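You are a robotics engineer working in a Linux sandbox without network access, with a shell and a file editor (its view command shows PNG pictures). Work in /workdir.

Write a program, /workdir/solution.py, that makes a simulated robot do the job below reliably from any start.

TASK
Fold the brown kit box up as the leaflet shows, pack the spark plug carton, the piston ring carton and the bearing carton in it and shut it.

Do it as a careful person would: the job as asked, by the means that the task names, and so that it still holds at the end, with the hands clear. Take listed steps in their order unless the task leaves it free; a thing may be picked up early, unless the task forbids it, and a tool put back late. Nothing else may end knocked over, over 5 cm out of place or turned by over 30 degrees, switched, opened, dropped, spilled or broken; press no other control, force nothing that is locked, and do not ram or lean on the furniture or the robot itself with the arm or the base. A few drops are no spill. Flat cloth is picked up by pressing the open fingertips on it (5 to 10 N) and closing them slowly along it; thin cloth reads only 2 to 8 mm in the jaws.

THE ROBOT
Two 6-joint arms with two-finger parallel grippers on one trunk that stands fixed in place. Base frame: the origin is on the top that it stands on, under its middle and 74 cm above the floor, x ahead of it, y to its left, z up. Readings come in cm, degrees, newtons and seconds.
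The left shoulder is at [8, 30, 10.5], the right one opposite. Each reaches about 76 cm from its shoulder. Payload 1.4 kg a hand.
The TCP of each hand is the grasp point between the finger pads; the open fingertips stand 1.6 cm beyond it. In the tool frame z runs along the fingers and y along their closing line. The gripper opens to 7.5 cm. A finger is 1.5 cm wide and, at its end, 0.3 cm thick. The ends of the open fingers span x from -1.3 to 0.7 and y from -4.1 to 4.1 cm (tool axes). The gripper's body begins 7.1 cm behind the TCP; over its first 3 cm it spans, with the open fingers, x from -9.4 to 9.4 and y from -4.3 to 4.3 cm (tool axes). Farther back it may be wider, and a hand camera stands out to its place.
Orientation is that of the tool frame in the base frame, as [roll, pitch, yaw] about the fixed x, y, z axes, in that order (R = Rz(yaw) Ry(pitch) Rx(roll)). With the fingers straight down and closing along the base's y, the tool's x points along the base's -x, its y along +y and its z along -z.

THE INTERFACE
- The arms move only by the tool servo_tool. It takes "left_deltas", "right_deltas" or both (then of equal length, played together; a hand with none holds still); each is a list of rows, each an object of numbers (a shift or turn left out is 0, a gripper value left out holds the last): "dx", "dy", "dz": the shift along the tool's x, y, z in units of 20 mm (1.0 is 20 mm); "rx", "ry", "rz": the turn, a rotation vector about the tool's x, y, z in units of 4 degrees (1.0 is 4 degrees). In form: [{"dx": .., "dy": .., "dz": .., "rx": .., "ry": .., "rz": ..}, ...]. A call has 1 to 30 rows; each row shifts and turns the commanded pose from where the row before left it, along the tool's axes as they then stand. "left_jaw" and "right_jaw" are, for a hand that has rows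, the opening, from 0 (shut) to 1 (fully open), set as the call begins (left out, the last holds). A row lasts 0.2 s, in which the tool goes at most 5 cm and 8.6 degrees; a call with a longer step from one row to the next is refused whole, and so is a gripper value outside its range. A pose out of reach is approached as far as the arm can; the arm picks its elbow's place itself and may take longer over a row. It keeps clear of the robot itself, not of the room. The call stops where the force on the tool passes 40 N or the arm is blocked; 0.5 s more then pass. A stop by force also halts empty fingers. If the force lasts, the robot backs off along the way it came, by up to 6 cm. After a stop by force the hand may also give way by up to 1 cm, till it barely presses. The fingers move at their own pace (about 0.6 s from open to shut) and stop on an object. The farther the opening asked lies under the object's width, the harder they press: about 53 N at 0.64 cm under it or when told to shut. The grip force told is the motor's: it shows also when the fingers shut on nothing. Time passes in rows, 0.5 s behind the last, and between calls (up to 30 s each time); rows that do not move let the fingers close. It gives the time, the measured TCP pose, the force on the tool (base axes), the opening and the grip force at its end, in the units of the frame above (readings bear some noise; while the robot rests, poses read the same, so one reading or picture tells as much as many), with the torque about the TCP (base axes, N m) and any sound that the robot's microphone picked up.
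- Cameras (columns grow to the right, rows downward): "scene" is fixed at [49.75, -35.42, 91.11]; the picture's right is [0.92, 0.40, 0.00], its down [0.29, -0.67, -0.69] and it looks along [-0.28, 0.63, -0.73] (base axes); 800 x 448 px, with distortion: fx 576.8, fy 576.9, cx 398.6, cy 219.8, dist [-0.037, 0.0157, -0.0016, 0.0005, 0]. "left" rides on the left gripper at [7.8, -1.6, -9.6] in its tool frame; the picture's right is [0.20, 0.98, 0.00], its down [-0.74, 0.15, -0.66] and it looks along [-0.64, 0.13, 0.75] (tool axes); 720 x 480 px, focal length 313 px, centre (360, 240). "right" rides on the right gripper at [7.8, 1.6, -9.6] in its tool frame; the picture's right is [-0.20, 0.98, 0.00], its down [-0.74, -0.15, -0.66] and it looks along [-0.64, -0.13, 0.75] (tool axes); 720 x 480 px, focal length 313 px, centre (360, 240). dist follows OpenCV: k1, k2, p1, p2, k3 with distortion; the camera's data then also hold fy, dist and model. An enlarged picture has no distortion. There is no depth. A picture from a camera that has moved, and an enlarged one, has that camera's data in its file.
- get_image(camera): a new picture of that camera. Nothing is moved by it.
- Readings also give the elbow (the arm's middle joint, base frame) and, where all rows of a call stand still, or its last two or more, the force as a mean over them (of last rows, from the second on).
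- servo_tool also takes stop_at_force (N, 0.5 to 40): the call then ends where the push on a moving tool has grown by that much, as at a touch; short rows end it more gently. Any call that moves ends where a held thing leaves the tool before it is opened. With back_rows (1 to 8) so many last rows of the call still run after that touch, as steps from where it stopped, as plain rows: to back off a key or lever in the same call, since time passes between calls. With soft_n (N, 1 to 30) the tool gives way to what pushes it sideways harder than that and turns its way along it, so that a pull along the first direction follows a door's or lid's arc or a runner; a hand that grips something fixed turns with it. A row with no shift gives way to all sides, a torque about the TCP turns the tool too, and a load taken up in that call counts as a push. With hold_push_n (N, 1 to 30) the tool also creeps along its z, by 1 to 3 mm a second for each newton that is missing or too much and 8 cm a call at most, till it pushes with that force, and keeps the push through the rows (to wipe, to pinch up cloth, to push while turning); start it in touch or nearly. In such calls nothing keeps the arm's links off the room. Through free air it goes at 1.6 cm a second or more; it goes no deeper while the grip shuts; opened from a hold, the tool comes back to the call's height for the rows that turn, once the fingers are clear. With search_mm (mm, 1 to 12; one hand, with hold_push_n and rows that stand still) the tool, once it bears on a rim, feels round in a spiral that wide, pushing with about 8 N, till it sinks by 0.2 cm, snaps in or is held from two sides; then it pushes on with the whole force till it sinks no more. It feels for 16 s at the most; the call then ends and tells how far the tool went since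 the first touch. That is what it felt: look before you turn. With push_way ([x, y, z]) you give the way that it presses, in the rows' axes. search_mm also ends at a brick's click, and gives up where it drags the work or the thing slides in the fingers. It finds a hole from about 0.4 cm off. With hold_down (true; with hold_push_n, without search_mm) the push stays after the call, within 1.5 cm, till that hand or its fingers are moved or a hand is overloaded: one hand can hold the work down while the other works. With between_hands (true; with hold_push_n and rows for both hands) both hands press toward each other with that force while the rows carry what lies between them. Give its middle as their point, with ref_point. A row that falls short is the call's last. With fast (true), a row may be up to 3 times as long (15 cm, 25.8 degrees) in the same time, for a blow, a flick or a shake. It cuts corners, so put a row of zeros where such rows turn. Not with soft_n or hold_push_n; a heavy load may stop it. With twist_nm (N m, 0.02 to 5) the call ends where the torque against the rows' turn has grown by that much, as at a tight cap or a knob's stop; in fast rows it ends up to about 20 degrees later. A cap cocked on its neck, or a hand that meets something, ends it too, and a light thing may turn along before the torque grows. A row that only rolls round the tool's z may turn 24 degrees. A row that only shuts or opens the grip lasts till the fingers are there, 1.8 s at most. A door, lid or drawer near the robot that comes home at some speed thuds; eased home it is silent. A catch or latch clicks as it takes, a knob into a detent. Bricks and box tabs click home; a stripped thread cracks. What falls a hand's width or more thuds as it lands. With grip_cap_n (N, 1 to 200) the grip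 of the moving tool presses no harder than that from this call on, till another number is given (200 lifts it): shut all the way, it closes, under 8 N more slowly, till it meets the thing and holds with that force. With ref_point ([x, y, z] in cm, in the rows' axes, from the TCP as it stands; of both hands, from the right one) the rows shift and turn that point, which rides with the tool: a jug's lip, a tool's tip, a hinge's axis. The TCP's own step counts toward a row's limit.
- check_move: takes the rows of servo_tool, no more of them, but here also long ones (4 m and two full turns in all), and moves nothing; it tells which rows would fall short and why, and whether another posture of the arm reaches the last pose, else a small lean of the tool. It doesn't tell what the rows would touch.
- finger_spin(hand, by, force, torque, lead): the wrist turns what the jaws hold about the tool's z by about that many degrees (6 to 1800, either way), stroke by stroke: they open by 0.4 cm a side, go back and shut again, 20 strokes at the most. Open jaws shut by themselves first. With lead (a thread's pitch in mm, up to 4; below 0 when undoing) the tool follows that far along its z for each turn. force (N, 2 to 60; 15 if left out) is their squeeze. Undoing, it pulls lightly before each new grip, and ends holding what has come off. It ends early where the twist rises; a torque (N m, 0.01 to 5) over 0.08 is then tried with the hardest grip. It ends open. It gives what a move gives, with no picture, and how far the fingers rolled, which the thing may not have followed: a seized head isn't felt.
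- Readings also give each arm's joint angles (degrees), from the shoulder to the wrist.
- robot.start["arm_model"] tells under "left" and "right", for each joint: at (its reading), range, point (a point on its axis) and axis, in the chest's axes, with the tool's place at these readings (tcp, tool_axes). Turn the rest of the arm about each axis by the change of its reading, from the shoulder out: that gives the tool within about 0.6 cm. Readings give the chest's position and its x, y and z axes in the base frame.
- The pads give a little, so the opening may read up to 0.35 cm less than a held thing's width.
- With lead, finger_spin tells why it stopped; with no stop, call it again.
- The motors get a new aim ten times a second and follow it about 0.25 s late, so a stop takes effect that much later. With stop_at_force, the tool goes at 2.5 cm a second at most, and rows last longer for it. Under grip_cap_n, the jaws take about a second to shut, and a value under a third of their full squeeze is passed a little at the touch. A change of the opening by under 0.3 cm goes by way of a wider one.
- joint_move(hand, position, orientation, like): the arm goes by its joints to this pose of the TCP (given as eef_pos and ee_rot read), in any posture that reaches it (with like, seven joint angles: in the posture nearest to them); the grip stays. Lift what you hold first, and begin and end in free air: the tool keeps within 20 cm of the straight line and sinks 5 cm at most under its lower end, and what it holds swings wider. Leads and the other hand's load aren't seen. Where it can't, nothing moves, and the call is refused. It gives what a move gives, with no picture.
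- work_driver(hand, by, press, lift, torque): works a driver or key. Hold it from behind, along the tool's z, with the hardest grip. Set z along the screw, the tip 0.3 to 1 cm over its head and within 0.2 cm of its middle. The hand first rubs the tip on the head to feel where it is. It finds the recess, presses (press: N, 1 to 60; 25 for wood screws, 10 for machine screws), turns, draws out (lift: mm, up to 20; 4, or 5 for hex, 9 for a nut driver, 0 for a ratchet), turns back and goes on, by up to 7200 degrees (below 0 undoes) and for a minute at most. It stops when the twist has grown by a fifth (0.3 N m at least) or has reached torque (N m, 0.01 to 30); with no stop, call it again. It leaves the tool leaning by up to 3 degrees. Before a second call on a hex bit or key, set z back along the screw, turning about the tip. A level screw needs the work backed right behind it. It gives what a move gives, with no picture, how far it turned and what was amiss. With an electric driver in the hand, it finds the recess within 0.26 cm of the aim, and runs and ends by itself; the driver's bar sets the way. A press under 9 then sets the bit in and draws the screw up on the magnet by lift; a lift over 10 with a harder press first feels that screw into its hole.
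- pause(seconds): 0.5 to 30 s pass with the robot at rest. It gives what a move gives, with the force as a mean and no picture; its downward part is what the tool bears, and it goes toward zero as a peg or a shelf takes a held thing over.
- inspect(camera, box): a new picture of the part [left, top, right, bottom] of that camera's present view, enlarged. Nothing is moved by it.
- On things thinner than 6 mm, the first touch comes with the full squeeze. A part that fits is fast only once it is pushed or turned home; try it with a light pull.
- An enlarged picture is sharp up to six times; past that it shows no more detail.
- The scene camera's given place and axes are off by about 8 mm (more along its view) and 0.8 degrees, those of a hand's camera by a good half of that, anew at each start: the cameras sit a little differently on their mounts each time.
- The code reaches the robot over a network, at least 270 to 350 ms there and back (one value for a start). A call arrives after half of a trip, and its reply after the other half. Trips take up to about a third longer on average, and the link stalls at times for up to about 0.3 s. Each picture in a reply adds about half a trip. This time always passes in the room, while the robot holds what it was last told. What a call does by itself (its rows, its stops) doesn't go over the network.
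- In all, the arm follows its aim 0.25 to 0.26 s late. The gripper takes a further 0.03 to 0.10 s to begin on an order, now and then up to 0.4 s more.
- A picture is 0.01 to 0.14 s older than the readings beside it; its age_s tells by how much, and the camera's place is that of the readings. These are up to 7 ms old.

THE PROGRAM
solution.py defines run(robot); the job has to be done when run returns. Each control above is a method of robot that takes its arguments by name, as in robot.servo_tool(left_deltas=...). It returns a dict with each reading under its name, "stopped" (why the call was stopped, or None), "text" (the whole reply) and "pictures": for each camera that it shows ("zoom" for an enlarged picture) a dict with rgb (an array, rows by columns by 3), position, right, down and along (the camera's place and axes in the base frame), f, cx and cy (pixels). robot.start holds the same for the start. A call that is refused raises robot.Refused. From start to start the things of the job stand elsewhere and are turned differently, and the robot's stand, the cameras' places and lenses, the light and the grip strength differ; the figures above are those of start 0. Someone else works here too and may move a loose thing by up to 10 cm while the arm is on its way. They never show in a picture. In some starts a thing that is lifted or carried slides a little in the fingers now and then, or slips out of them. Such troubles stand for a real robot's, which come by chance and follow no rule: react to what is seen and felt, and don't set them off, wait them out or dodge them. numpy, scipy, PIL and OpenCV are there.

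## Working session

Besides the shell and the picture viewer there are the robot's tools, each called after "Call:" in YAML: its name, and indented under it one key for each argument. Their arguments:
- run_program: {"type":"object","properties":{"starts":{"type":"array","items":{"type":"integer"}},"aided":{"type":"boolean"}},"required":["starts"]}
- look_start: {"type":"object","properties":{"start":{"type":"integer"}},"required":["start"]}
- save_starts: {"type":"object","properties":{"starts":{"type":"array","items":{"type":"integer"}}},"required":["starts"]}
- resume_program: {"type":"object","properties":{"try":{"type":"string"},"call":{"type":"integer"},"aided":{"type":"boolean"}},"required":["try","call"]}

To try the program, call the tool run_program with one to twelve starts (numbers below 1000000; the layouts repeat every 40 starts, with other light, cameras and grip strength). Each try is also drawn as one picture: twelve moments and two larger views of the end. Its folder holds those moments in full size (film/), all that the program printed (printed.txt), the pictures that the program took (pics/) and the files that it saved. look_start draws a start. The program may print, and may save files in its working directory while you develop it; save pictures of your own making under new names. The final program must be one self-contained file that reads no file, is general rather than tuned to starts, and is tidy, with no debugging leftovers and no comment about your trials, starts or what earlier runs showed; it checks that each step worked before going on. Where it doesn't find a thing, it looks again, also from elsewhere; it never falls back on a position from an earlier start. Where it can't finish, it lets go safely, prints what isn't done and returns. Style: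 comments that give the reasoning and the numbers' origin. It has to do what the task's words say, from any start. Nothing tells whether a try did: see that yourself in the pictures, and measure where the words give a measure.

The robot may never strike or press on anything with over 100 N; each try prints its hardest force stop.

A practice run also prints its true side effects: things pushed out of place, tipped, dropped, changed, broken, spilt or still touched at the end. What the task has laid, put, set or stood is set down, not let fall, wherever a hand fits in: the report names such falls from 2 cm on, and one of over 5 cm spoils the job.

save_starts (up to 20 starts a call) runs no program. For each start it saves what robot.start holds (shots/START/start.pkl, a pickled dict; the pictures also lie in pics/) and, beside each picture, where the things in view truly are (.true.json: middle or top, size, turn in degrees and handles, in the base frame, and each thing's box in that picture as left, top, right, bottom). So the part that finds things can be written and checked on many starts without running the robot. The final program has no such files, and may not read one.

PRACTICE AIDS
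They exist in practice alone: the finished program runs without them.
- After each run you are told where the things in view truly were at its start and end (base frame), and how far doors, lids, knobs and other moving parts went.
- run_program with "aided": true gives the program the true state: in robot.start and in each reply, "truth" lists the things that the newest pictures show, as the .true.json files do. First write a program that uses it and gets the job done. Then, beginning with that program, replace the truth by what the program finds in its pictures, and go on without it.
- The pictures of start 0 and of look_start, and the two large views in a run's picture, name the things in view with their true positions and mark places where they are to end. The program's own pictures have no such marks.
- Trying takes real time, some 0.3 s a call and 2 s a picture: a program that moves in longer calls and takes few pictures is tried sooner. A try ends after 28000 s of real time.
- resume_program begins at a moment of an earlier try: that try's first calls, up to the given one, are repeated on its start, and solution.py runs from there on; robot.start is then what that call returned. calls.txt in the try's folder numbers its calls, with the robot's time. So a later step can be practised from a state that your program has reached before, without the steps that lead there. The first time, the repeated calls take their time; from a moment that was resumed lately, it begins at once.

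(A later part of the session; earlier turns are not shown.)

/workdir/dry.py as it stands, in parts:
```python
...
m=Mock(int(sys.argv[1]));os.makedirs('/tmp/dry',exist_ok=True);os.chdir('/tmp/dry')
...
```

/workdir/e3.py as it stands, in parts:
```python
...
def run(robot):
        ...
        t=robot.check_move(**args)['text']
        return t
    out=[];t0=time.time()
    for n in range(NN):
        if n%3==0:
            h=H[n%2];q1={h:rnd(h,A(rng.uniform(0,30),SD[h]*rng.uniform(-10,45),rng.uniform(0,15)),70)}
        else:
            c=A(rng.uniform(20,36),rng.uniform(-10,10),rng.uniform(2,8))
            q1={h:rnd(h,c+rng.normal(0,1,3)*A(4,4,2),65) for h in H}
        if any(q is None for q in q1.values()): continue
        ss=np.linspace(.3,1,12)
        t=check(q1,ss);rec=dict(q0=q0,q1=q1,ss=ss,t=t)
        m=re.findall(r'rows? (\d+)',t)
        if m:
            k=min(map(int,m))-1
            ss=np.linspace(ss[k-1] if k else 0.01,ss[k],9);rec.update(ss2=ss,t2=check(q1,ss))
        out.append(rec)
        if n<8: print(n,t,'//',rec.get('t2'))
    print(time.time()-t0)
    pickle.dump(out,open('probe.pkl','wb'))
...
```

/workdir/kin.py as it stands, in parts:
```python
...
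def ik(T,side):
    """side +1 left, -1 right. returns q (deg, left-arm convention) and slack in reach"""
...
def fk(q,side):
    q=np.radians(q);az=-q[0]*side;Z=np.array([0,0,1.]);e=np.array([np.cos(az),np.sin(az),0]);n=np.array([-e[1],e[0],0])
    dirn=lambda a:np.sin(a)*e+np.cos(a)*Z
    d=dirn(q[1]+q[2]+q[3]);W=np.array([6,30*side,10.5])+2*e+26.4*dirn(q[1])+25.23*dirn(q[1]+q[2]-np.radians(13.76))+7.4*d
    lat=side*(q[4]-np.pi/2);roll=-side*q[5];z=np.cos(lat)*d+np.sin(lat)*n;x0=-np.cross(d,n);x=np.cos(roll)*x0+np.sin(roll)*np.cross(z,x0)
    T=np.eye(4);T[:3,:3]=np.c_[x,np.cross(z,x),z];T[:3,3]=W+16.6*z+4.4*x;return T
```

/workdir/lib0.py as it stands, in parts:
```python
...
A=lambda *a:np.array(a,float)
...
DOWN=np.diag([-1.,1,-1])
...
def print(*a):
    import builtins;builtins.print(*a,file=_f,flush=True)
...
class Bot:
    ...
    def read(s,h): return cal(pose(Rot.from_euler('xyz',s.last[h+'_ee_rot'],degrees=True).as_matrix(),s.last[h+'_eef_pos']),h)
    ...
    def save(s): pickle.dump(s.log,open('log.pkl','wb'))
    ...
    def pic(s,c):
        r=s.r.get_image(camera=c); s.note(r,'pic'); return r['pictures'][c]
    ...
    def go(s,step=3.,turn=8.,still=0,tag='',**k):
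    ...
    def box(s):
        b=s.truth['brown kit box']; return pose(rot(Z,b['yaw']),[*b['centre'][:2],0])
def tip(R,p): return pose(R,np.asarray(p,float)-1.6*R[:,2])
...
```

Call:
run_program:
  starts: [15]
  aided: true

```text
start 15: the program ran to its end; ended at 2 s after 8 calls; force stops 0; side effects: none; picture: runs/023_start15/film.png
truly, at the start (base frame, cm): brown kit box middle [27.0, -10.2, 0.2], turned 138.0 degrees; spark plug carton middle [29.8, 34.4, 1.5], turned 13.0 degrees; brown kit box inside top [26.8, -10.3, 0.3], turned 138.0 degrees; piston ring carton middle [31.6, 26.9, 1.3], turned 13.0 degrees; bearing carton middle [33.6, 18.7, 1.4], turned 13.0 degrees; spares tray middle [31.7, 26.5, 0.5], turned 13.0 degrees; brown kit box left back ear middle [29.3, -25.2, 0.2], turned to 0.0 degrees (shut 90.0, open 0.0); brown kit box left side middle [35.7, -18.2, 0.2], turned to -0.0 degrees (shut 90.0, open 0.0); brown kit box left lid wing middle [22.1, -31.4, 0.2], turned to 0.0 degrees (shut 90.0, open 0.0); brown kit box left front ear middle [42.1, -11.1, 0.2], turned to -0.0 degrees (shut 90.0, open 0.0); brown kit box back wall middle [20.5, -17.3, 0.2], turned to -0.0 degrees (shut 90.0, open 0.0); brown kit box lid middle [14.4, -24.0, 0.2], turned to 0.0 degrees (shut 90.0, open 0.0); brown kit box front wall middle [33.4, -3.1, 0.2], turned to -0.0 degrees (shut 90.0, open 0.0); brown kit box inner wall middle [37.4, 1.3, 0.2], turned to 0.0 degrees (shut 90.0, open 0.0); brown kit box right front ear middle [24.6, 4.7, 0.2], turned to -0.0 degrees (shut 90.0, open 0.0); brown kit box wall top middle [35.4, -0.9, 0.2], turned to -0.0 degrees (shut 90.0, open 0.0)
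truly, at the end (base frame, cm): brown kit box middle [27.0, -10.2, 0.2], turned 138.0 degrees; spark plug carton middle [29.8, 34.4, 1.5], turned 13.0 degrees; brown kit box inside top [26.8, -10.3, 0.3], turned 138.0 degrees; piston ring carton middle [31.6, 26.9, 1.3], turned 13.0 degrees; bearing carton middle [33.6, 18.7, 1.4], turned 13.0 degrees; spares tray middle [31.7, 26.5, 0.5], turned 13.0 degrees; brown kit box left back ear middle [29.3, -25.2, 0.2], turned to 0.0 degrees (shut 90.0, open 0.0); brown kit box left side middle [35.7, -18.2, 0.2], turned to -0.0 degrees (shut 90.0, open 0.0); brown kit box left lid wing middle [22.1, -31.4, 0.2], turned to 0.0 degrees (shut 90.0, open 0.0); brown kit box left front ear middle [42.1, -11.1, 0.2], turned to -0.0 degrees (shut 90.0, open 0.0); brown kit box back wall middle [20.5, -17.3, 0.2], turned to -0.0 degrees (shut 90.0, open 0.0); brown kit box lid middle [14.4, -24.0, 0.2], turned to 0.0 degrees (shut 90.0, open 0.0); brown kit box front wall middle [33.4, -3.1, 0.2], turned to -0.0 degrees (shut 90.0, open 0.0); brown kit box inner wall middle [37.4, 1.3, 0.2], turned to 0.0 degrees (shut 90.0, open 0.0); brown kit box right front ear middle [24.6, 4.7, 0.2], turned to -0.0 degrees (shut 90.0, open 0.0); brown kit box wall top middle [35.4, -0.9, 0.2], turned to -0.0 degrees (shut 90.0, open 0.0)
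truly, parts that move: brown kit box left back ear turns from 90 (shut) to 0 (open) degrees: 0 at the start, 0 to 0 on the way, 0 at the end; brown kit box left side turns from 90 (shut) to 0 (open) degrees: -0 at the start, -0 to -0 on the way, -0 at the end; brown kit box left lid wing turns from 90 (shut) to 0 (open) degrees: 0 at the start, 0 to 0 on the way, 0 at the end; brown kit box left front ear turns from 90 (shut) to 0 (open) degrees: -0 at the start, -0 to -0 on the way, -0 at the end; brown kit box back wall turns from 90 (shut) to 0 (open) degrees: -0 at the start, -0 to -0 on the way, -0 at the end; brown kit box lid turns from 90 (shut) to 0 (open) degrees: 0 at the start, 0 to 0 on the way, 0 at the end; brown kit box front wall turns from 90 (shut) to 0 (open) degrees: -0 at the start, -0 to -0 on the way, -0 at the end; brown kit box inner wall turns from 90 (shut) to 0 (open) degrees: 0 at the start, 0 to 0 on the way, 0 at the end
```

```bash
cd /workdir && ./pr | cut -c1-700
```

```text
0 every row is in reach // None
1 left hand would fall short: row 8, 9 (row 8: the arm would meet the other arm; short by 2.0 cm and 5.0 degrees; another posture of the arm reaches the last pose)
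right hand would fall short: row 8, 9 (row 8: the arm would meet the other arm; short by 1.1 cm and 1.0 degrees; another posture of the arm reaches the last pose) // every row is in reach
2 every row is in reach // None
4 every row is in reach // None
5 every row is in reach // None
6 every row is in reach // None
7 every row is in reach // None
2.1373074054718018
```

```bash
cd /workdir && sed -i 's/ss=np.linspace(.3,1,12)/ss=np.linspace(.3,1,24)/; s/ss=np.linspace(ss\[k-1\] if k else 0.01,ss\[k\],9)/ss=np.linspace(ss[k-1] if k else 0.01,ss[k]+.03,20)/; s/NN=8/NN=2700/; s/A(4,4,2)/A(3,3,2)/' e3.py && cat kin.py lib0.py e3.py > solution.py
```

```text
(no output)
```

Call:
run_program:
  starts: [15]
  aided: true

```text
start 15: the program ran to its end; ended at 1195 s after 3960 calls; force stops 0; side effects: none; picture: runs/024_start15/film.png
truly, at the start (base frame, cm): brown kit box middle [27.0, -10.2, 0.2], turned 138.0 degrees; spark plug carton middle [29.8, 34.4, 1.5], turned 13.0 degrees; brown kit box inside top [26.8, -10.3, 0.3], turned 138.0 degrees; piston ring carton middle [31.6, 26.9, 1.3], turned 13.0 degrees; bearing carton middle [33.6, 18.7, 1.4], turned 13.0 degrees; spares tray middle [31.7, 26.5, 0.5], turned 13.0 degrees; brown kit box left back ear middle [29.3, -25.2, 0.2], turned to 0.0 degrees (shut 90.0, open 0.0); brown kit box left side middle [35.7, -18.2, 0.2], turned to -0.0 degrees (shut 90.0, open 0.0); brown kit box left lid wing middle [22.1, -31.4, 0.2], turned to 0.0 degrees (shut 90.0, open 0.0); brown kit box left front ear middle [42.1, -11.1, 0.2], turned to -0.0 degrees (shut 90.0, open 0.0); brown kit box back wall middle [20.5, -17.3, 0.2], turned to -0.0 degrees (shut 90.0, open 0.0); brown kit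 box lid middle [14.4, -24.0, 0.2], turned to 0.0 degrees (shut 90.0, open 0.0); brown kit box front wall middle [33.4, -3.1, 0.2], turned to -0.0 degrees (shut 90.0, open 0.0); brown kit box inner wall middle [37.4, 1.3, 0.2], turned to 0.0 degrees (shut 90.0, open 0.0); brown kit box right front ear middle [24.6, 4.7, 0.2], turned to -0.0 degrees (shut 90.0, open 0.0); brown kit box wall top middle [35.4, -0.9, 0.2], turned to -0.0 degrees (shut 90.0, open 0.0)
truly, at the end (base frame, cm): brown kit box middle [27.0, -10.2, 0.2], turned 138.0 degrees; spark plug carton middle [29.8, 34.4, 1.5], turned 13.0 degrees; brown kit box inside top [26.8, -10.3, 0.3], turned 138.0 degrees; piston ring carton middle [31.6, 26.9, 1.3], turned 13.0 degrees; bearing carton middle [33.6, 18.7, 1.4], turned 13.0 degrees; spares tray middle [31.7, 26.5, 0.5], turned 13.0 degrees; brown kit box left back ear middle [29.3, -25.2, 0.2], turned to 0.0 degrees (shut 90.0, open 0.0); brown kit box left side middle [35.7, -18.2, 0.2], turned to -0.0 degrees (shut 90.0, open 0.0); brown kit box left lid wing middle [22.1, -31.4, 0.2], turned to 0.0 degrees (shut 90.0, open 0.0); brown kit box left front ear middle [42.1, -11.1, 0.2], turned to -0.0 degrees (shut 90.0, open 0.0); brown kit box back wall middle [20.5, -17.3, 0.2], turned to -0.0 degrees (shut 90.0, open 0.0); brown kit box lid middle [14.4, -24.0, 0.2], turned to 0.0 degrees (shut 90.0, open 0.0); brown kit box front wall middle [33.4, -3.1, 0.2], turned to -0.0 degrees (shut 90.0, open 0.0); brown kit box inner wall middle [37.4, 1.3, 0.2], turned to 0.0 degrees (shut 90.0, open 0.0); brown kit box right front ear middle [24.6, 4.7, 0.2], turned to -0.0 degrees (shut 90.0, open 0.0); brown kit box wall top middle [35.4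, -0.9, 0.2], turned to -0.0 degrees (shut 90.0, open 0.0)
truly, parts that move: brown kit box left back ear turns from 90 (shut) to 0 (open) degrees: 0 at the start, 0 to 0 on the way, 0 at the end; brown kit box left side turns from 90 (shut) to 0 (open) degrees: -0 at the start, -0 to -0 on the way, -0 at the end; brown kit box left lid wing turns from 90 (shut) to 0 (open) degrees: 0 at the start, 0 to 0 on the way, 0 at the end; brown kit box left front ear turns from 90 (shut) to 0 (open) degrees: -0 at the start, -0 to -0 on the way, -0 at the end; brown kit box back wall turns from 90 (shut) to 0 (open) degrees: -0 at the start, -0 to -0 on the way, -0 at the end; brown kit box lid turns from 90 (shut) to 0 (open) degrees: 0 at the start, 0 to 0 on the way, 0 at the end; brown kit box front wall turns from 90 (shut) to 0 (open) degrees: -0 at the start, -0 to -0 on the way, -0 at the end; brown kit box inner wall turns from 90 (shut) to 0 (open) degrees: 0 at the start, 0 to 0 on the way, 0 at the end
```

```bash
cd /workdir && ./pr | tail -1; python3 - <<'E'
import pickle,re,glob,collections
P=pickle.load(open(glob.glob('runs/024*/probe.pkl')[0],'rb'));print(len(P))
c=collections.Counter()
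for p in P:
    f=lambda t:tuple(sorted(set(re.findall(r'\(row \d+: ([^;]*);',t))))
    c[len(p['q1']),f(p['t']),f(p.get('t2',''))]+=1
for k,v in c.most_common(25):print(v,k)
E
```

```text
1589.1367557048798
2638
736 (2, (), ())
670 (2, ('the arm would meet the other arm',), ())
580 (1, (), ())
378 (2, ('the arm would meet the other arm',), ('the arm would meet the other arm',))
254 (1, ("the arm would meet the robot's body",), ("the arm would meet the robot's body",))
8 (2, ("the arm would meet the robot's body",), ("the arm would meet the robot's body",))
3 (1, ("the arm would meet the robot's body",), ('joint 6 at its end (1 is at the shoulder)',))
2 (2, ('the arm would meet the other arm',), ('joint 4 at its end (1 is at the shoulder)', 'the arm would meet the other arm'))
2 (2, ('the arm would meet the other arm', "the arm would meet the robot's body"), ())
1 (1, ("the arm would meet the robot's body",), ('joint 4 at its end (1 is at the shoulder)',))
1 (2, ('the arm would meet the other arm',), ('joint 4 at its end (1 is at the shoulder)',))
1 (2, ('the arm would meet the other arm', "the arm would meet the robot's body"), ('the arm would meet the other arm',))
1 (2, ("the arm would meet the robot's body",), ('joint 6 at its end (1 is at the shoulder)',))
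1 (2, ("the arm would meet the robot's body",), ('the arm would meet the other arm',))
```

```bash
cd /workdir && python3 - <<'E'
import pickle,re,glob,collections
P=pickle.load(open(glob.glob('runs/024*/probe.pkl')[0],'rb'))
sh=lambda t:re.sub(r'hand would fall short|the arm would meet|; another posture[^)]*|; no posture[^)]*| degrees| cm and|short by','',t).replace('\n',' || ')[:260]
n=0
for p in P:
    if len(p['q1'])==2 and 't2' in p:
        print(sh(p['t']),'\n    ->',sh(p['t2']));n+=1
        if n>14:break
E
```

```text
left : row 12, 13 (row 12:  the other arm;  1.2 1.0) || right : row 11, 12 (row 11:  the other arm;  0.4 1.0) 
    -> every row is in reach
right : row 23, 24 (row 23:  the other arm;  0.4 1.0) 
    -> every row is in reach
left : row 14, 15 (row 14:  the other arm;  0.7 1.0) || right : row 14 (row 14:  the other arm;  1.2 5.0) 
    -> every row is in reach
left : row 12, 13 (row 12:  the other arm;  1.0 2.0) || right : row 12, 13 (row 12:  the other arm;  1.0 2.0) 
    -> every row is in reach
left : row 18, 19 (row 18:  the other arm;  0.8 3.0) || right : row 18, 19 (row 18:  the other arm;  0.6 2.0) 
    -> every row is in reach
left : row 17, 18 (row 17:  the other arm;  0.9 3.0) || right : row 17, 18 (row 17:  the other arm;  1.0 1.0) 
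    -> every row is in reach
left : row 12, 13, 14, 17, 19, 20, 21 (row 12:  the other arm;  1.1 4.0) || right : row 20, 21 (row 20:  the other arm;  0.5 2.0) 
    -> left : row 4, 5, 6, 7, 8, 9, 10, 11, 12, 13, 14, 15, 16, 17, 18, 19, 20 (row 4:  the other arm;  0.3 1.0)
left : row 15, 16, 17 (row 15:  the other arm;  1.0 3.0) || right : row 16, 17 (row 16:  the other arm;  1.0 0.0) 
    -> every row is in reach
left : row 18, 19 (row 18:  the other arm;  1.1 1.0) || right : row 18, 19 (row 18:  the other arm;  0.7 3.0) 
    -> left : row 5, 6, 7, 8, 9, 10 (row 5:  the other arm;  0.3 0.0)
left : row 24 (row 24:  the other arm;  1.1 4.0) || right : row 16, 17, 18, 19, 20, 21, 22, 23, 24 (row 16:  the other arm;  0.9 4.0) 
    -> right : row 6, 7, 8, 9, 10, 11, 12, 13, 14, 15, 16, 17, 18, 19, 20 (row 6:  the other arm;  0.3 1.0)
right : row 20 (row 20:  the other arm;  0.4 1.0) 
    -> every row is in reach
left : row 18, 19, 20, 21, 22 (row 18:  the other arm;  0.4 2.0) || right : row 21, 22 (row 21:  the other arm;  0.4 1.0) 
    -> every row is in reach
left : row 20, 21, 22 (row 20:  the other arm;  0.5 1.0) || right : row 21, 22 (row 21:  the other arm;  0.8 2.0) 
    -> every row is in reach
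left : row 21 (row 21:  the other arm;  1.3 1.0) || right : row 20 (row 20:  the other arm;  0.3 1.0) 
    -> every row is in reach
left : row 20, 21 (row 20:  the other arm;  0.7 1.0) || right : row 20 (row 20:  the other arm;  0.9 3.0) 
    -> every row is in reach
```

```bash
cd /workdir && cat > selfc.py <<'E'
import numpy as np
def frames(q,side):
    """q (N,6) deg -> (N,7,3,4) link frames; mirrored for the right arm"""
    q=np.radians(np.atleast_2d(q));N=len(q);az=-q[:,0];Z=np.tile([0,0,1.],(N,1));o=np.zeros(N)
    e=np.c_[np.cos(az),np.sin(az),o];n=np.c_[-e[:,1],e[:,0],o]
    dr=lambda a:np.sin(a)[:,None]*e+np.cos(a)[:,None]*Z
    B=np.tile([6,30,10.5],(N,1));S=B+2*e;a2=q[:,1];a3=a2+q[:,2];a4=a3+q[:,3]
    E=S+26.4*dr(a2);J=E+25.23*dr(a3-np.radians(13.76));d=dr(a4);W=J+7.4*d
    lat=(q[:,4]-np.pi/2)[:,None];roll=-q[:,5][:,None];z=np.cos(lat)*d+np.sin(lat)*n;x0=-np.cross(d,n);x=np.cos(roll)*x0+np.sin(roll)*np.cross(z,x0)
    f=lambda x,z,p:np.stack([x,np.cross(z,x),z,p],2)
    F=np.stack([f(np.tile([1.,0,0],(N,1)),Z,B),f(e,Z,B),f(dr(a2+np.pi/2),dr(a2),S),f(dr(a3+np.pi/2),dr(a3),E),f(x0,d,J),f(x0,z,W),f(x,z,W+16.6*z+4.4*x)],1)
    F[:,:,1]*=side
    return F
def pts(F,L,P): return np.einsum('nkij,kj->nki',F[:,L],np.c_[P[:,:3],np.ones(len(P))])
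E
cat > selffit.py <<'E'
import pickle,re,glob,numpy as np
from selfc import *
from kin import fk
np.set_printoptions(precision=1,suppress=True,linewidth=200)
q=np.array([20,30,100,30,70,40.]);assert abs(frames(q,-1)[0,6,:,3]-fk(q,-1)[:3,3]).max()<1e-6
P=pickle.load(open(glob.glob('runs/024*/probe.pkl')[0],'rb'))
one=[];two=[]
for p in P:
    hs=list(p['q1']);Q=lambda s:np.concatenate([p['q0'][h]+s*(p['q1'][h]-p['q0'][h]) for h in hs])
    first=lambda t:min(map(int,re.findall(r'\(row (\d+)',t)))-1
    if 't2' not in p:
        for s in(1,.9):(one if len(hs)==1 else two).append((Q(s),0))
    elif len(hs)==1:
        if 'body' in p['t2']:
            k=first(p['t2']);s=p['ss2'][k]-.005;one+=[(Q(s),1),(Q(s-.06),0)]
    elif 'body' not in p['t']:
        k=first(p['t']);s=p['ss'][k]-.018;two+=[(Q(s),1),(Q(s-.06),0)]
Q1,y1=map(np.array,zip(*one));Q2,y2=map(np.array,zip(*two))
S=[(0,0,0,-7,5),(1,1,0,-1,5)]+[(2,0,0,z,3.8) for z in(0,5,10,15,20)]+[(2,0,y,26.4,4) for y in(-1.5,1.5)]+[(3,-3,0,2,4)]+[(3,-6,0,z,3.3) for z in(6,10,14,18)]+[(3,-6,y,24.5,3.3) for y in(-1.3,1.3)]
S+=[(4,0,0,2,3.2),(4,-4,0,3.5,3),(4,-7,0,7.4,3.3),(4,-4,0,7.4,3.3),(5,0,0,0,3.4),(5,0,0,3,3.2)]
S+=[(6,-4.4,0,-11,3.4)]+[(6,x,y,-8.6,2.3) for x in(-7.5,-4,-.5) for y in(-2.3,2.3)]+[(6,9,-2,-11,3),(6,4,-1,-12,2)]+[(6,x,y*s,z,r) for s in(-1,1) for x,y,z,r in((0,3.9,.8,1),(-1,4.2,-1.8,1.6),(-2.5,4.4,-4.8,2.2))]
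S=np.array(S,float);L=S[:,0].astype(int);P0=S[:,1:];K=len(L)
F1=frames(Q1,1);Fl=frames(Q2[:,:6],1);Fr=frames(Q2[:,6:],-1)
mask=np.where((L[:,None]>=4)&(L[None]<=2)|(L[:,None]==6)&(L[None]==3),0,99)
def ev(P):
    out=[]
    for Fa,Fb,m in((F1,F1,mask),(Fl,Fr,0)):
        a,b=pts(Fa,L,P),pts(Fb,L,P);D=np.linalg.norm(a[:,:,None]-b[:,None],axis=3)-P[:,3][:,None]-P[:,3]+m
        k=D.reshape(len(D),-1).argmin(1);i,j=k//K,k%K;n=np.arange(len(D));d=D[n,i,j];u=a[n,i]-b[n,j];u/=np.linalg.norm(u,axis=1)[:,None]
        J=np.zeros((len(D),K,4));J[n,i,:3]+=np.einsum('ni,nij->nj',u,Fa[n,L[i],:,:3]);J[n,j,:3]-=np.einsum('ni,nij->nj',u,Fb[n,L[j],:,:3]);J[n,i,3]-=1;J[n,j,3]-=1
        out.append((d,J.reshape(len(D),-1),i,j))
    return out
Pp=P0.copy();y=np.r_[y1,y2]
o=ev(Pp);print('init',[np.percentile(d[yy==1],[5,25,50,75,95]) for (d,*_),yy in zip(o,(y1,y2))])
for it in range(60):
    o=ev(Pp);d=np.r_[o[0][0],o[1][0]];J=np.r_[o[0][1],o[1][1]]
    w=((y==1)|(d<0))/(1+(d/1.)**2)
    lam=.5
    Pp+=.5*np.linalg.solve(J.T@(J*w[:,None])+(lam+1)*np.eye(K*4),-J.T@(w*d)-lam*(Pp-P0).ravel()).reshape(K,4)
for (d,_,i,j),yy in zip(o,(y1,y2)):
    print(np.percentile(d[yy==1],[1,5,25,50,75,95,99]),np.percentile(d[yy==0],[.5,1,5,10]))
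    import collections;print(collections.Counter(zip(L[i][yy==1].tolist(),L[j][yy==1].tolist())).most_common(8))
print(np.c_[L,Pp].round(1).tolist())
d=o[0][0];bad=(y1==1)&(d>2);print(bad.sum());print(np.c_[Q1[bad],F1[bad,6,:,3],d[bad]][:15])
np.save('spheres.npy',np.c_[L,Pp])
E
python3 selffit.py
```

```text
init [array([-2. , -0.7,  1.4,  5.2,  6.3]), array([-3.1, -1.6, -0.6,  0.2,  1.4])]
[-0.3 -0.1  0.   0.1  0.3  1.4  3.1] [-0.1 -0.1 -0.1 -0.1]
[((6, 3), 209), ((6, 1), 24), ((6, 2), 20), ((6, 0), 1)]
[-1.2 -0.9 -0.3  0.1  0.5  1.2  2.1] [-1.5 -1.2 -0.4 -0.1]
[((4, 4), 429), ((6, 6), 171), ((6, 4), 125), ((4, 6), 124), ((4, 5), 46), ((3, 4), 43), ((4, 3), 39), ((5, 4), 38)]
[[0.0, -0.5, 0.3, -6.7, 4.4], [1.0, 1.3, -0.5, -0.7, 5.5], [2.0, 0.0, 0.0, 0.0, 3.8], [2.0, 0.1, -0.0, 5.1, 3.9], [2.0, 0.1, -0.7, 10.0, 4.0], [2.0, 0.5, -0.2, 15.0, 4.3], [2.0, -0.8, 0.5, 20.1, 2.8], [2.0, 0.3, -1.7, 26.7, 4.2], [2.0, -0.0, 1.5, 26.4, 4.0], [3.0, -3.0, 0.0, 2.0, 4.0], [3.0, -6.0, -0.0, 6.0, 3.3], [3.0, -6.0, 0.1, 10.0, 3.1], [3.0, -6.6, 0.2, 13.5, 2.2], [3.0, -6.1, 1.0, 17.8, 0.8], [3.0, -4.8, -5.0, 26.6, 0.6], [3.0, -3.0, 0.2, 26.1, 1.5], [4.0, -0.2, -0.4, 2.6, 0.9], [4.0, -7.8, -2.2, 4.3, 1.2], [4.0, -7.8, -1.6, 8.0, 1.9], [4.0, -4.0, -2.5, 7.6, 0.7], [5.0, 1.3, -2.4, -0.9, 1.1], [5.0, 0.7, -2.6, 2.5, 1.0], [6.0, -4.6, 0.2, -17.7, 1.5], [6.0, -9.2, -3.9, -9.1, 0.8], [6.0, -9.7, 2.3, -9.5, 0.8], [6.0, -4.0, -3.8, -10.0, 0.7], [6.0, -4.7, 3.0, -10.1, 0.7], [6.0, 0.9, -3.4, -8.8, 0.6], [6.0, 0.8, 3.2, -8.7, 0.8], [6.0, 8.9, -2.6, -11.7, 0.9], [6.0, 3.7, -1.5, -12.2, 0.6], [6.0, -0.0, -3.9, 1.2, 0.4], [6.0, -0.5, -4.9, -2.7, 0.5], [6.0, -2.6, -5.6, -6.0, 0.9], [6.0, 0.1, 3.8, 0.7, 0.3], [6.0, -1.2, 3.5, -1.6, 0.6], [6.0, -2.3, 4.0, -6.0, 0.6]]
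11
[[102.3  -7.4 132.8  11.1 127.4 -36.5  11.   -4.4  11.2   2.2]
 [ 79.5  -2.6 157.8 -40.   80.3   6.7   9.4  -6.1   3.1   4.8]
 [ 96.2   4.5 129.6  11.2 142.1  -7.4  15.9  -3.3   7.5   2.3]
 [ 90.4  -1.7 158.5 -36.2 121.6 -73.2  18.1  -2.5   5.8   4.9]
 [ 87.7 -22.7 139.5  -1.8  80.6  -0.3   4.8  -6.2  15.1   2.8]
 [100.   -8.2 144.3  -5.2 130.4 -97.5  14.2  -4.9  12.3   3.3]
 [ 74.2   3.9 132.2   2.2  94.9  39.3  15.2  -7.5   3.    2.4]
 [ 88.3 -11.5 146.5  -3.7 122.1  29.2  14.   -2.5   5.4   2.8]
 [ 95.3  19.2 119.1  12.9 135.2 -40.3  16.3  -7.9   4.5   2.2]
 [ 76.4 -34.1 156.8   0.4  51.  -73.9   6.   -0.5  10.6   2.8]
 [ 89.6 -19.2 151.4   7.5  85.  -72.2   9.   -0.2   4.    2.2]]
```

```bash
cd /workdir && python3 - <<'E'
s=open('selffit.py').read()
s=s.replace("S=np.array(S,float)","S+=[(0,-6,-30,z-10.5,3) for z in range(0,60,4)]\nS=np.array(S,float)")
s=s.replace("def ev(P):","pole=(L==0)&(P0[:,1]<-20);mask[np.ix_(L>=2,pole)]=0;m2=np.where((L==0)[:,None]&(L==0)[None],99,0)\ndef ev(P):").replace("(Fl,Fr,0)","(Fl,Fr,m2)")
s=s.replace("Pp=P0.copy()","print(np.c_[Q1,F1[:,6,:,3],F1[:,5,:,3],ev(P0)[0][0]][y1==1][:30])\nPp=P0.copy()")
open('selffit.py','w').write(s)
E
python3 selffit.py | cut -c1-1800
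```

```text
[[  58.8  -52.6  155.1   43.2  144.1   40.2   23.5   23.8    9.1   11.4   21.1   21.     1.2]
 [ -82.2    8.5  123.6   78.9  106.6   16.7    4.2   42.7    6.5    9.3   54.1   18.3    1.2]
 [  11.4  -43.1  135.2   63.7   86.7    1.7   20.    26.1   11.2   17.5   27.7   28.1   -1.3]
 [  94.6  -33.6  135.5   75.3   89.5  -46.6    8.2   19.     9.2    5.    17.1   25.9    0.8]
 [  81.7   33.5   80.7   77.1  100.5   48.6   10.7   -3.4    4.7   11.8   -9.5   20.7   -3.3]
 [ -69.9   24.4  132.5   67.    94.7  -12.7    6.7   38.7    0.1   13.9   51.5    9.    -1.3]
 [ -86.7   -5.4  128.6   74.4   76.9   -4.4   10.1   41.8    7.2    7.2   51.    21.3   -0.8]
 [-102.2  -54.4  136.2   78.4   66.7  -48.     7.5   39.8   11.8    4.6   36.3   28.3   -0. ]
 [  86.7   27.7  114.5   83.5   86.3  -64.8    9.8   14.8    2.6    7.6    1.3   13.1    1.4]
 [ -31.6  -25.   132.7   82.    86.    10.5   13.6   32.4    9.9   18.6   37.8   25.4   -0.2]
 [ -52.6  -16.7  138.8   60.3   44.2  -46.3   22.5   35.6    6.8   17.    44.4   20.5   -1.6]
 [  81.3  -17.8  131.1   37.   115.1   78.    13.6    0.7   10.     9.4    7.8   25.1   -4.1]
 [  91.3   31.2  111.4   62.6  127.8  -25.8   17.1    6.2    1.4    5.2   -2.2   10.6   -0.6]
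 [  84.2   23.8  110.7   81.6   82.5  -61.3    9.5   12.     3.3    9.     0.2   15.8    0.8]
 [  89.4   30.8  109.9   74.3  110.1    1.5   11.8   11.2    1.7    6.3   -1.4   12.     0.1]
 [  -1.6  -58.   154.    35.    36.5    6.    20.9   16.8   13.5   16.2   30.3   23.1   -0.6]
 [  84.8  -10.1  111.7   60.2  109.    95.3   10.    -0.4   14.3    8.3    5.2   30.4   -3. ]
 [ -54.7  -31.6  138.7   77.4   65.1   90.4   21.8   33.3   11.    13.4   40.4   24.1    3.3]
 [   4.9   -6.5  134.8   83.   114.3   71.3   14.4   32.3    6.3   24.1   28.5   19.9    0.1]
 [  94.2    8.6  118.9   70.7  104.6   46.6    5.7   11.4    4.3    4.     3.3   19.4   -3.1]
 [  97.6    5.4  121.6   78.1   83.6  -23.5    4.1   16.4    6.7    2.8    5.7   20.1   -4. ]
 [ -44.5   11.4  126.5   82.4  113.    74.9   12.4   39.9    4.4   22.6   46.4   16.6    2.8]
 [   4.6   11.6  132.9   84.5   67.    15.1   12.2   21.9    8.5   26.8   28.3   15.1   -0.1]
 [  92.4   18.7  108.9   50.2  116.9  -27.7   14.1   -0.8    3.9    4.6   -3.8   17.9   -1.3]
 [  72.3   15.1  122.7   79.3  104.6    6.2   13.2   19.6    5.7   13.7    5.9   16.     0.1]
 [ -72.9   11.5  123.6   74.8   88.3  -51.2    7.5   44.6    3.7   13.4   54.    16.8    5.5]
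 [  63.    -6.3  134.3   78.9   81.9  -25.     9.    22.9    6.7   14.5   13.3   19.8   -2.2]
 [  88.8  -48.8  137.7   70.4  122.7   -9.3   15.8   20.3   13.2    6.2   20.9   27.5   -1.8]
 [  77.4  -26.   128.    83.4   92.    -5.3    8.9   21.4   11.5    9.3   15.4   27.6   -1.7]
 [  88.6   24.7   96.2   71.4  109.6  -61.8   16.    -0.2    6.2    6.9   -5.5   19.8    0.7]]
init [array([-4.1, -2. , -0.7,  0.9,  3.4]), array([-3.1, -1.6, -0.6,  0.2,  1.4])]
[-1.7 -1.  -0.3 -0.   0.5  2.3  3.8] [-0.4 -0.3  0.4  1. ]
[((6, 0), 81), ((6, 1), 71), ((6, 2), 60), ((4, 0), 22), ((3, 0), 14), ((5, 0), 6)]
[-1.3 -0.8 -0.3  0.1  0.5  1.2  2. ] [-1.1 -0.8 -0.3 -0. ]
[((4, 4), 468), ((6, 6), 157), ((4, 6), 127), ((6, 4), 120), ((4, 5), 43), ((4, 3), 40), ((5, 4), 37), ((3, 4), 32)]
[[0.0, -0.8, 5.0, -8.4, 6.4], [1.0, 1.6, -0.7, -0.5, 5.8], [2.0, 0.0, 0.0, -0.0, 3.8], [2.0, 0.4, -0.8, 4.0, 5.2], [2.0, 0.4, -0.9, 9.7, 4.2], [2.0, 0.7, -0.4, 14.8, 4.5], [2.0, -0.5, 0.5, 19.8, 3.1], [2.0, 0.0, -2.1, 26.8, 4.0], [2.0, -0.0, 1.5, 26.4, 3.9], [3.0, -3.0, -0.0, 2.0, 4.0], [3.0, -6.1, -0.1, 5.8, 3.2], [3.0, -5.1, 0.1, 9.8, 2.1], [3.0, -6.6, 0.3, 13.2, 1.6], [3.0, -6.4, -0.6, 16.9, 0.7], [3.0, -5.2, -4.9, 25.4, 0.9], [3.0, -6.0, 0.6, 24.9, 0.4], [4.0, -0.3, -0.5, 2.1, 0.3], [4.0, -7.4, -2.1, 4.2, 1.4], [4.0, -7.6, -1.6, 8.1, 1.9], [4.0, -3.4, -3.0, 7.1, 0.6], [5.0, 1.3, -2.7, 0.2, 0.9], [5.0, -0.6, -2.8, 2.8, 0.7], [6.0, -5.4, -0.7, -11.2, 0.4], [6.0, -9.1, -4.4, -8.4, 0.8], [6.0, -9.8, 1.7, -9.3, 0.8], [6.0, -4.4, -4.1, -9.4, 0.6], [6.0, -4.8, 2.4, -9.0, 0.6], [6.0, 1.6, -3.4, -8.9, 0.5], [6.0, 0.8, 3.4, -9.4, 0.7], [6.0, 8.5, -2.3, -11.7, 0.9], [6.0, 3.9, -1.6, -12.5, 0.4], [6.0, 0.3, -3.7, 1.4, 0.2], [6.0, -0.2, -4.7, -3.1, 0.6], [6.0, -2.3, -6.0, -6.1, 0.7], [6.0, -0.2, 3.9, 1.3, 0.5], [6.0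, -0.3, 3.8, -2.1, 0.7], [6.0, -3.5, 5.6, -5.6, 0.6], [0.0, -6.0, -30.0, -10.5, 3.0], [0.0, -6.0, -30.0, -6.5, 3.0], [0.0, -5.5, -29.9, -2.9, 3.6], [0.0, -6.3, -30.3, 0.8, 2.1], [0.0, -6.6, -29.8, 4.3, 1.7], [0.0, -5.1, -30.6, 8.8, 1.2], [0.0, -6.3, -31.2, 13.9, 1.1], [0.0, -6.4, -30.1, 17.0, 1.4], [0.0, -6.2, -30.4, 22.1, 1.5], [0.0, -6.3, -30.1, 26.1, 1.9], [0.0, -6.1, -30.0, 29.6, 2.8], [0.0, -6.0, -30.0, 33.5, 3.0], [0.0, -6.0, -30.0, 37.5, 3.0], [0.0, -6.0, -30.0, 41.5, 3.0], [0.0, -6.0, -30.0, 45.5, 3.0]]
16
[[ 72.3  15.1 122.7  79.3 104.6   6.2  13.2  19.6   5.7   2. ]
 [ 62.3  25.1 117.5  83.2  93.1  69.2   9.8  15.8   2.8   2.9]
 [ 65.7 -36.6 154.7  46.3 145.1  62.6  22.2  21.8   5.6   2.6]
 [ 62.4   5.7 124.2  79.9  71.4 -71.2  11.2  17.1   5.1   3.7]
 [ 42.1  18.5 124.1  78.   74.3 -51.   14.2  21.    3.1   3.9]
 [ 24.5 -14.7 143.   67.5  64.  104.7  13.9  14.2   5.6   3. ]
 [ 59.9  26.8 133.3  68.4 105.1 -28.4  15.6  26.1   0.8   3.1]
 [ 50.8 -38.2 161.4  34.3  50.4  66.1   4.6  10.1   5.9   3.2]
 [ 81.8   4.5 136.8  53.3 137.1  30.2  18.7  16.4   2.8   2.3]
 [ 70.5  12.8 120.8  80.   71.3   3.8   5.2  15.6   6.9   3.4]
 [ 59.4  -7.5 145.5  49.7  66.5  61.7   4.6  12.3   1.9   4.9]
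 [ 74.4  11.7 135.   50.3 147.5  45.1  22.5  16.6   2.    6.6]
 [ 85.4  -9.4 147.7  59.8 131.9 -32.8  19.6  21.7   6.1   2.3]
 [ 35.8  20.7 125.   77.7  73.7 -44.2  14.1  22.1   2.9   3.8]
 [-65.1 -20.8 144.2  68.9  58.1  90.4  22.5  36.    8.    2.2]]
```

```bash
cd /workdir
cat > plan.py <<'E'
import numpy as np
from selfc import frames,pts
from kin import ik,fk
S=[(0,0,0,-7,6),(1,1,0,-1,5.5)]+[(2,0,0,z,4) for z in(0,5,10,15,20)]+[(2,0,y,26.4,4) for y in(-1.5,1.5)]+[(3,-3,0,2,4)]+[(3,-6,0,z,3.2) for z in(6,10,14,18)]+[(3,-6,y,24.5,3.2) for y in(-1.3,1.3)]
S+=[(4,0,0,2,3.2),(4,-4,0,3.5,3),(4,-7,0,7.4,3.2),(4,-4,0,7.4,3.2),(5,0,0,0,3.3),(5,0,0,3,3.2)]
S+=[(6,-4.4,0,-11,3.4)]+[(6,x,y,-8.6,2.3) for x in(-7.5,-4,-.5) for y in(-2.3,2.3)]+[(6,8.5,-2,-11,2.6),(6,4,-1,-12,1.5)]+[(6,-2.5,y,-5.5,2.2) for y in(-4,4)]+[(6,0,0,0,1)]
S+=[(0,-6,-30,z-10.5,4.5 if z<9 else 2.5) for z in range(0,50,4)]
S=np.array(S,float);L=S[:,0].astype(int);P=S[:,1:];pole=(L==0)&(P[:,1]<-20)
own=(L[:,None]>=5)&(L[None]<=2)|(L[:,None]>=2)&pole[None]
I,J=np.nonzero(own)
lo,hi=np.array([-148,-88,2,-88,2,-118]),np.array([173,118,175,88,178,118])
def margins(Ts,side):
    """per pose: joint margin (deg/4), reach slack, own clearance"""
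    r=[ik(T,side) for T in Ts];q=np.array([a for a,b in r]);sl=np.array([b for a,b in r])
    p=pts(frames(q,side),L,P);d=(np.linalg.norm(p[:,I]-p[:,J],axis=2)-P[I,3]-P[J,3]).min(1)
    return np.c_[np.minimum(q-lo,hi-q).min(1)/4,sl,d],q
def apart(Tl,Tr):
    a=pts(frames([ik(T,1)[0] for T in Tl],1),L,P)[:,L>1];b=pts(frames([ik(T,-1)[0] for T in Tr],-1),L,P)[:,L>1];r=P[L>1,3]
    return (np.linalg.norm(a[:,:,None]-b[:,None],axis=3)-r[:,None]-r).reshape(max(len(a),len(b)),-1).min(1)
E
cat > t1.py <<'E'
from plan import *
from scipy.spatial.transform import Rotation as Rot
rot=lambda a,d:Rot.from_rotvec(np.array(a,float)*np.radians(d)).as_matrix()
X,Y,Z=np.eye(3);DOWN=np.diag([-1.,1,-1])
def pose(R,p):
    T=np.eye(4);T[:3,:3]=R;T[:3,3]=p;return T
def side(s,flip,phi,kind):
    out=[]
    for t in ((3,-20,-40) if kind==0 else (50,25,0,-20,-40,-58)):
        R=rot(Y,s*t)@rot(X,phi)@rot(Z,90*flip)@DOWN
        p=np.array([s*7.6,0,.3])+3.3*rot(Y,s*t)@X*s if kind==0 else np.array([s*9.15,0,.15])+2.3*rot(Y,s*t)@Z
        out.append(pose(R,p-1.6*R[:,2]))
    return out
M={(s,k):[(f,ph,side(s,f,ph,k)) for f in(1,-1) for ph in ((-15,0,15) if k==0 else (-35,-20,0,20,35))] for s in(1,-1) for k in(0,1)}
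for yaw in(-90,-60,-30,-15,0,15,30,60,90):
    res=[]
    for cx in(22,26,30):
        for cy in(-8,-4,0,4,8):
            B=pose(rot(Z,yaw),[cx,cy,0]);r=[]
            for key,V in M.items():
                r.append(max((round(margins([B@T for T in Ts],h)[0].min(),1),'LR'[h<0],f,ph) for h in(1,-1) for f,ph,Ts in V))
            res.append((min(a[0] for a in r),cx,cy,r))
    res.sort(reverse=True)
    for r in res[:2]:print(yaw,str(r).replace('np.float64',''))
E
python3 t1.py
```

```text
-90 ((-1.2), 30, 0, [((3.6), 'L', 1, 15), ((-1.2), 'R', -1, 35), ((3.6), 'R', 1, 15), ((-1.2), 'L', -1, 35)])
-90 ((-1.4), 30, 4, [((6.9), 'L', 1, 15), ((-1.4), 'R', -1, 35), ((2.7), 'L', 1, 15), ((0.7), 'L', 1, 35)])
-60 ((2.9), 30, -4, [((9.6), 'R', 1, 15), ((7.2), 'R', 1, 20), ((6.5), 'R', 1, 15), ((2.9), 'R', 1, 35)])
-60 ((2.5), 30, -8, [((11.3), 'R', 1, 15), ((7.0), 'R', 1, 20), ((6.6), 'R', 1, 15), ((2.5), 'R', 1, 35)])
-30 ((1.2), 30, -4, [((10.5), 'R', 1, 15), ((5.7), 'R', 1, 35), ((7.6), 'R', 1, 15), ((1.2), 'R', 1, 20)])
-30 ((1.1), 30, -8, [((10.6), 'R', 1, 15), ((3.6), 'R', 1, 35), ((9.9), 'R', 1, 15), ((1.1), 'R', 1, 20)])
-15 ((0.3), 22, 4, [((10.2), 'R', 1, 15), ((5.4), 'R', 1, 35), ((2.1), 'L', -1, -15), ((0.3), 'L', -1, -35)])
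-15 ((0.0), 26, 0, [((9.7), 'R', 1, 15), ((2.9), 'R', 1, 35), ((5.6), 'R', 1, 15), ((0.0), 'L', -1, -35)])
0 ((-1.2), 22, 8, [((8.4), 'L', -1, -15), ((-1.2), 'L', 1, -35), ((2.4), 'R', 1, 15), ((-0.8), 'L', -1, -35)])
0 ((-1.2), 22, -8, [((8.4), 'R', 1, 15), ((-1.2), 'R', -1, 35), ((2.4), 'L', -1, -15), ((-0.8), 'R', 1, 35)])
15 ((0.3), 22, -4, [((10.2), 'L', -1, -15), ((5.4), 'L', -1, -35), ((2.1), 'R', 1, 15), ((0.3), 'R', 1, 35)])
15 ((0.0), 26, 0, [((9.7), 'L', -1, -15), ((2.9), 'L', -1, -35), ((5.6), 'L', -1, -15), ((0.0), 'R', 1, 35)])
30 ((1.2), 30, 4, [((10.5), 'L', -1, -15), ((5.7), 'L', -1, -35), ((7.6), 'L', -1, -15), ((1.2), 'L', -1, -20)])
30 ((1.1), 30, 8, [((10.6), 'L', -1, -15), ((3.6), 'L', -1, -35), ((9.9), 'L', -1, -15), ((1.1), 'L', -1, -20)])
60 ((2.9), 30, 4, [((9.6), 'L', -1, -15), ((7.2), 'L', -1, -20), ((6.5), 'L', -1, -15), ((2.9), 'L', -1, -35)])
60 ((2.5), 30, 8, [((11.3), 'L', -1, -15), ((7.0), 'L', -1, -20), ((6.6), 'L', -1, -15), ((2.5), 'L', -1, -35)])
90 ((-1.2), 30, 0, [((3.6), 'R', -1, -15), ((-1.2), 'L', 1, -35), ((3.6), 'L', -1, -15), ((-1.2), 'R', 1, -35)])
90 ((-1.4), 30, 4, [((2.7), 'L', -1, -15), ((0.7), 'L', -1, -35), ((6.9), 'L', -1, -15), ((-1.4), 'R', 1, -35)])
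```

```bash
cd /workdir && python3 - <<'E'
s=open('dry.py').read()
s=s.replace("from kin import ik","from kin import ik\nfrom plan import margins,apart")
a=s.index("        q,sl=ik");b=s.index("    def rep")
s=s[:a]+"""        m,q=margins([s.T[h]],1 if h=='left' else -1);d=apart([s.T['left']],[s.T['right']])[0] if len(s.T)>1 else 9
        if min(m.min(),d)<.7: print('call',s.n,h,'BAD',q.round(),m.round(1),round(d,1),s.T[h][:3,3].round(1));return True
"""+s[b:]
open('dry.py','w').write(s)
E
cat > e2.py <<'E'
def exp(b):
    b.pic('scene');b.pic('right')
    B=b.B=b.box(); R=B[:3,:3]
    W=lambda *p:(b.B@[*p,1])[:3]
    h='right'
    def g(t,r=2.3,off=0):
        Q=rot(Y,t)
        return b.B@tip(Q@rot(Z,-90)@DOWN,A(9.15,0,.15)+Q@A(off,0,r))
    b.go(right=[g(-20,8),g(20,7,1)],right_jaw=.6,grip_cap_n=200)
    b.go(right=g(20,1.6,2),step=1,still=2,tag='at');b.pic(h)
    b.go(right=g(15,2,.5),right_jaw=0,grip_cap_n=25,step=.4,still=3,tag='grip');b.pic(h)
    for top in(-40,-58,-68):
        b.go(right=[g(t,2) for t in np.linspace(0,top,8)],turn=6,still=2,tag='bend');b.pic(h)
        a=b.truth.get('right side',{'now':140})['now'];t=90-.75*(a-26)
        b.go(right=[g(t,2) for t in np.linspace(top,t,8)],turn=6,still=2,tag='back')
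        b.go(right_jaw=.5,still=3,tag='open')
        b.go(right_jaw=0,still=4)
    for top in(20,35,50):
        b.go(right=[g(t,2) for t in np.linspace(0,top,5)],turn=6,still=2,tag='rev')
        b.go(right=[g(t,2) for t in np.linspace(top,top-25,4)],turn=6)
        b.go(right_jaw=.5,still=3,tag='open')
        b.go(right_jaw=0,still=4)
E
cat kin.py lib0.py e2.py > solution.py; python3 dry.py 15
```

```text
call 26 right BAD [[ 78.  34.  90.  74. 120.  37.]] [[ 3.5 11.1  0.4]] 9.9 [18.2 -2.   3. ]
call 27 right BAD [[ 78.  34.  90.  74. 120.  37.]] [[ 3.5 11.1  0.4]] 9.9 [18.2 -2.   3. ]
call 30 right BAD [[ 79.  35.  89.  76. 122.  39.]] [[ 3.  10.7 -0.1]] 9.3 [18.1 -2.   2.9]
call 31 right BAD [[ 83.  45.  81.  86. 130.  49.]] [[ 0.4  8.6 -2.2]] 7.7 [17.7 -1.6  2.2]
dry ok 34
```

Call:
resume_program:
  try: "018_start15"
  call: 49
  aided: true

```text
start 15: the program ran to its end; ended at 155 s after 34 calls; force stops 0; side effects: kit box right side is still touched; picture: runs/025_start15/film.png
truly, at the start (base frame, cm): brown kit box middle [27.0, -10.2, 0.2], turned 138.0 degrees; spark plug carton middle [29.8, 34.4, 1.5], turned 13.0 degrees; brown kit box inside top [26.8, -10.3, 0.3], turned 138.0 degrees; piston ring carton middle [31.6, 26.9, 1.3], turned 13.0 degrees; bearing carton middle [33.6, 18.7, 1.4], turned 13.0 degrees; spares tray middle [31.7, 26.5, 0.5], turned 13.0 degrees; brown kit box left back ear middle [29.3, -25.2, 0.2], turned to 0.0 degrees (shut 90.0, open 0.0); brown kit box left side middle [35.7, -18.2, 0.2], turned to -0.0 degrees (shut 90.0, open 0.0); brown kit box left lid wing middle [22.1, -31.4, 0.2], turned to 0.0 degrees (shut 90.0, open 0.0); brown kit box left front ear middle [42.1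, -11.1, 0.2], turned to -0.0 degrees (shut 90.0, open 0.0); brown kit box back wall middle [20.5, -17.3, 0.2], turned to -0.0 degrees (shut 90.0, open 0.0); brown kit box lid middle [14.4, -24.0, 0.2], turned to 0.0 degrees (shut 90.0, open 0.0); brown kit box front wall middle [33.4, -3.1, 0.2], turned to -0.0 degrees (shut 90.0, open 0.0); brown kit box inner wall middle [37.4, 1.3, 0.2], turned to 0.0 degrees (shut 90.0, open 0.0); brown kit box right front ear middle [24.6, 4.7, 0.2], turned to -0.0 degrees (shut 90.0, open 0.0); brown kit box wall top middle [35.4, -0.9, 0.2], turned to -0.0 degrees (shut 90.0, open 0.0)
truly, at the end (base frame, cm): brown kit box middle [27.3, -10.9, 0.2], turned 137.0 degrees; spark plug carton middle [29.8, 34.4, 1.5], turned 13.0 degrees; brown kit box inside top [27.2, -11.0, 0.3], turned 137.0 degrees; piston ring carton middle [31.6, 26.9, 1.3], turned 13.0 degrees; bearing carton middle [33.6, 18.7, 1.4], turned 13.0 degrees; brown kit box right side middle [19.7, -3.9, 2.5], turned to 63.5 degrees (shut 90.0, open 0.0); brown kit box right front ear middle [26.0, 3.2, 2.4], turned to -4.7 degrees (shut 90.0, open 0.0); brown kit box right back ear middle [13.1, -10.7, 2.4], turned to -4.7 degrees (shut 90.0, open 0.0); spares tray middle [31.7, 26.5, 0.5], turned 13.0 degrees; brown kit box front wall middle [33.8, -3.9, 0.2], turned to 0.3 degrees (shut 90.0, open 0.0); brown kit box back wall middle [20.8, -17.9, 0.2], turned to 0.0 degrees (shut 90.0, open 0.0); brown kit box wall top middle [35.8, -1.7, 0.2], turned to -0.0 degrees (shut 90.0, open 0.0); brown kit box inner wall middle [37.8, 0.5, 0.2], turned to -0.1 degrees (shut 90.0, open 0.0); brown kit box right lid wing middle [6.6, -17.5, 0.2], turned to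 0.1 degrees (shut 90.0, open 0.0); brown kit box lid middle [14.6, -24.6, 0.2], turned to -0.0 degrees (shut 90.0, open 0.0); brown kit box left side middle [36.0, -18.9, 0.2], turned to 1.0 degrees (shut 90.0, open 0.0)
truly, parts that move: brown kit box left back ear turns from 90 (shut) to 0 (open) degrees: 0 at the start, 0 to 0 on the way, 0 at the end; brown kit box left side turns from 90 (shut) to 0 (open) degrees: -0 at the start, -0 to 2.2 on the way, 1 at the end; brown kit box left lid wing turns from 90 (shut) to 0 (open) degrees: 0 at the start, 0 to 0 on the way, 0 at the end; brown kit box left front ear turns from 90 (shut) to 0 (open) degrees: -0 at the start, -0 to -0 on the way, -0 at the end; brown kit box back wall turns from 90 (shut) to 0 (open) degrees: -0 at the start, -0.4 to 0.4 on the way, 0 at the end; brown kit box lid turns from 90 (shut) to 0 (open) degrees: 0 at the start, 0 to 0.2 on the way, -0 at the end; brown kit box front wall turns from 90 (shut) to 0 (open) degrees: -0 at the start, -0 to 0.5 on the way, 0.3 at the end; brown kit box inner wall turns from 90 (shut) to 0 (open) degrees: 0 at the start, -0.1 to 0 on the way, -0.1 at the end
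```

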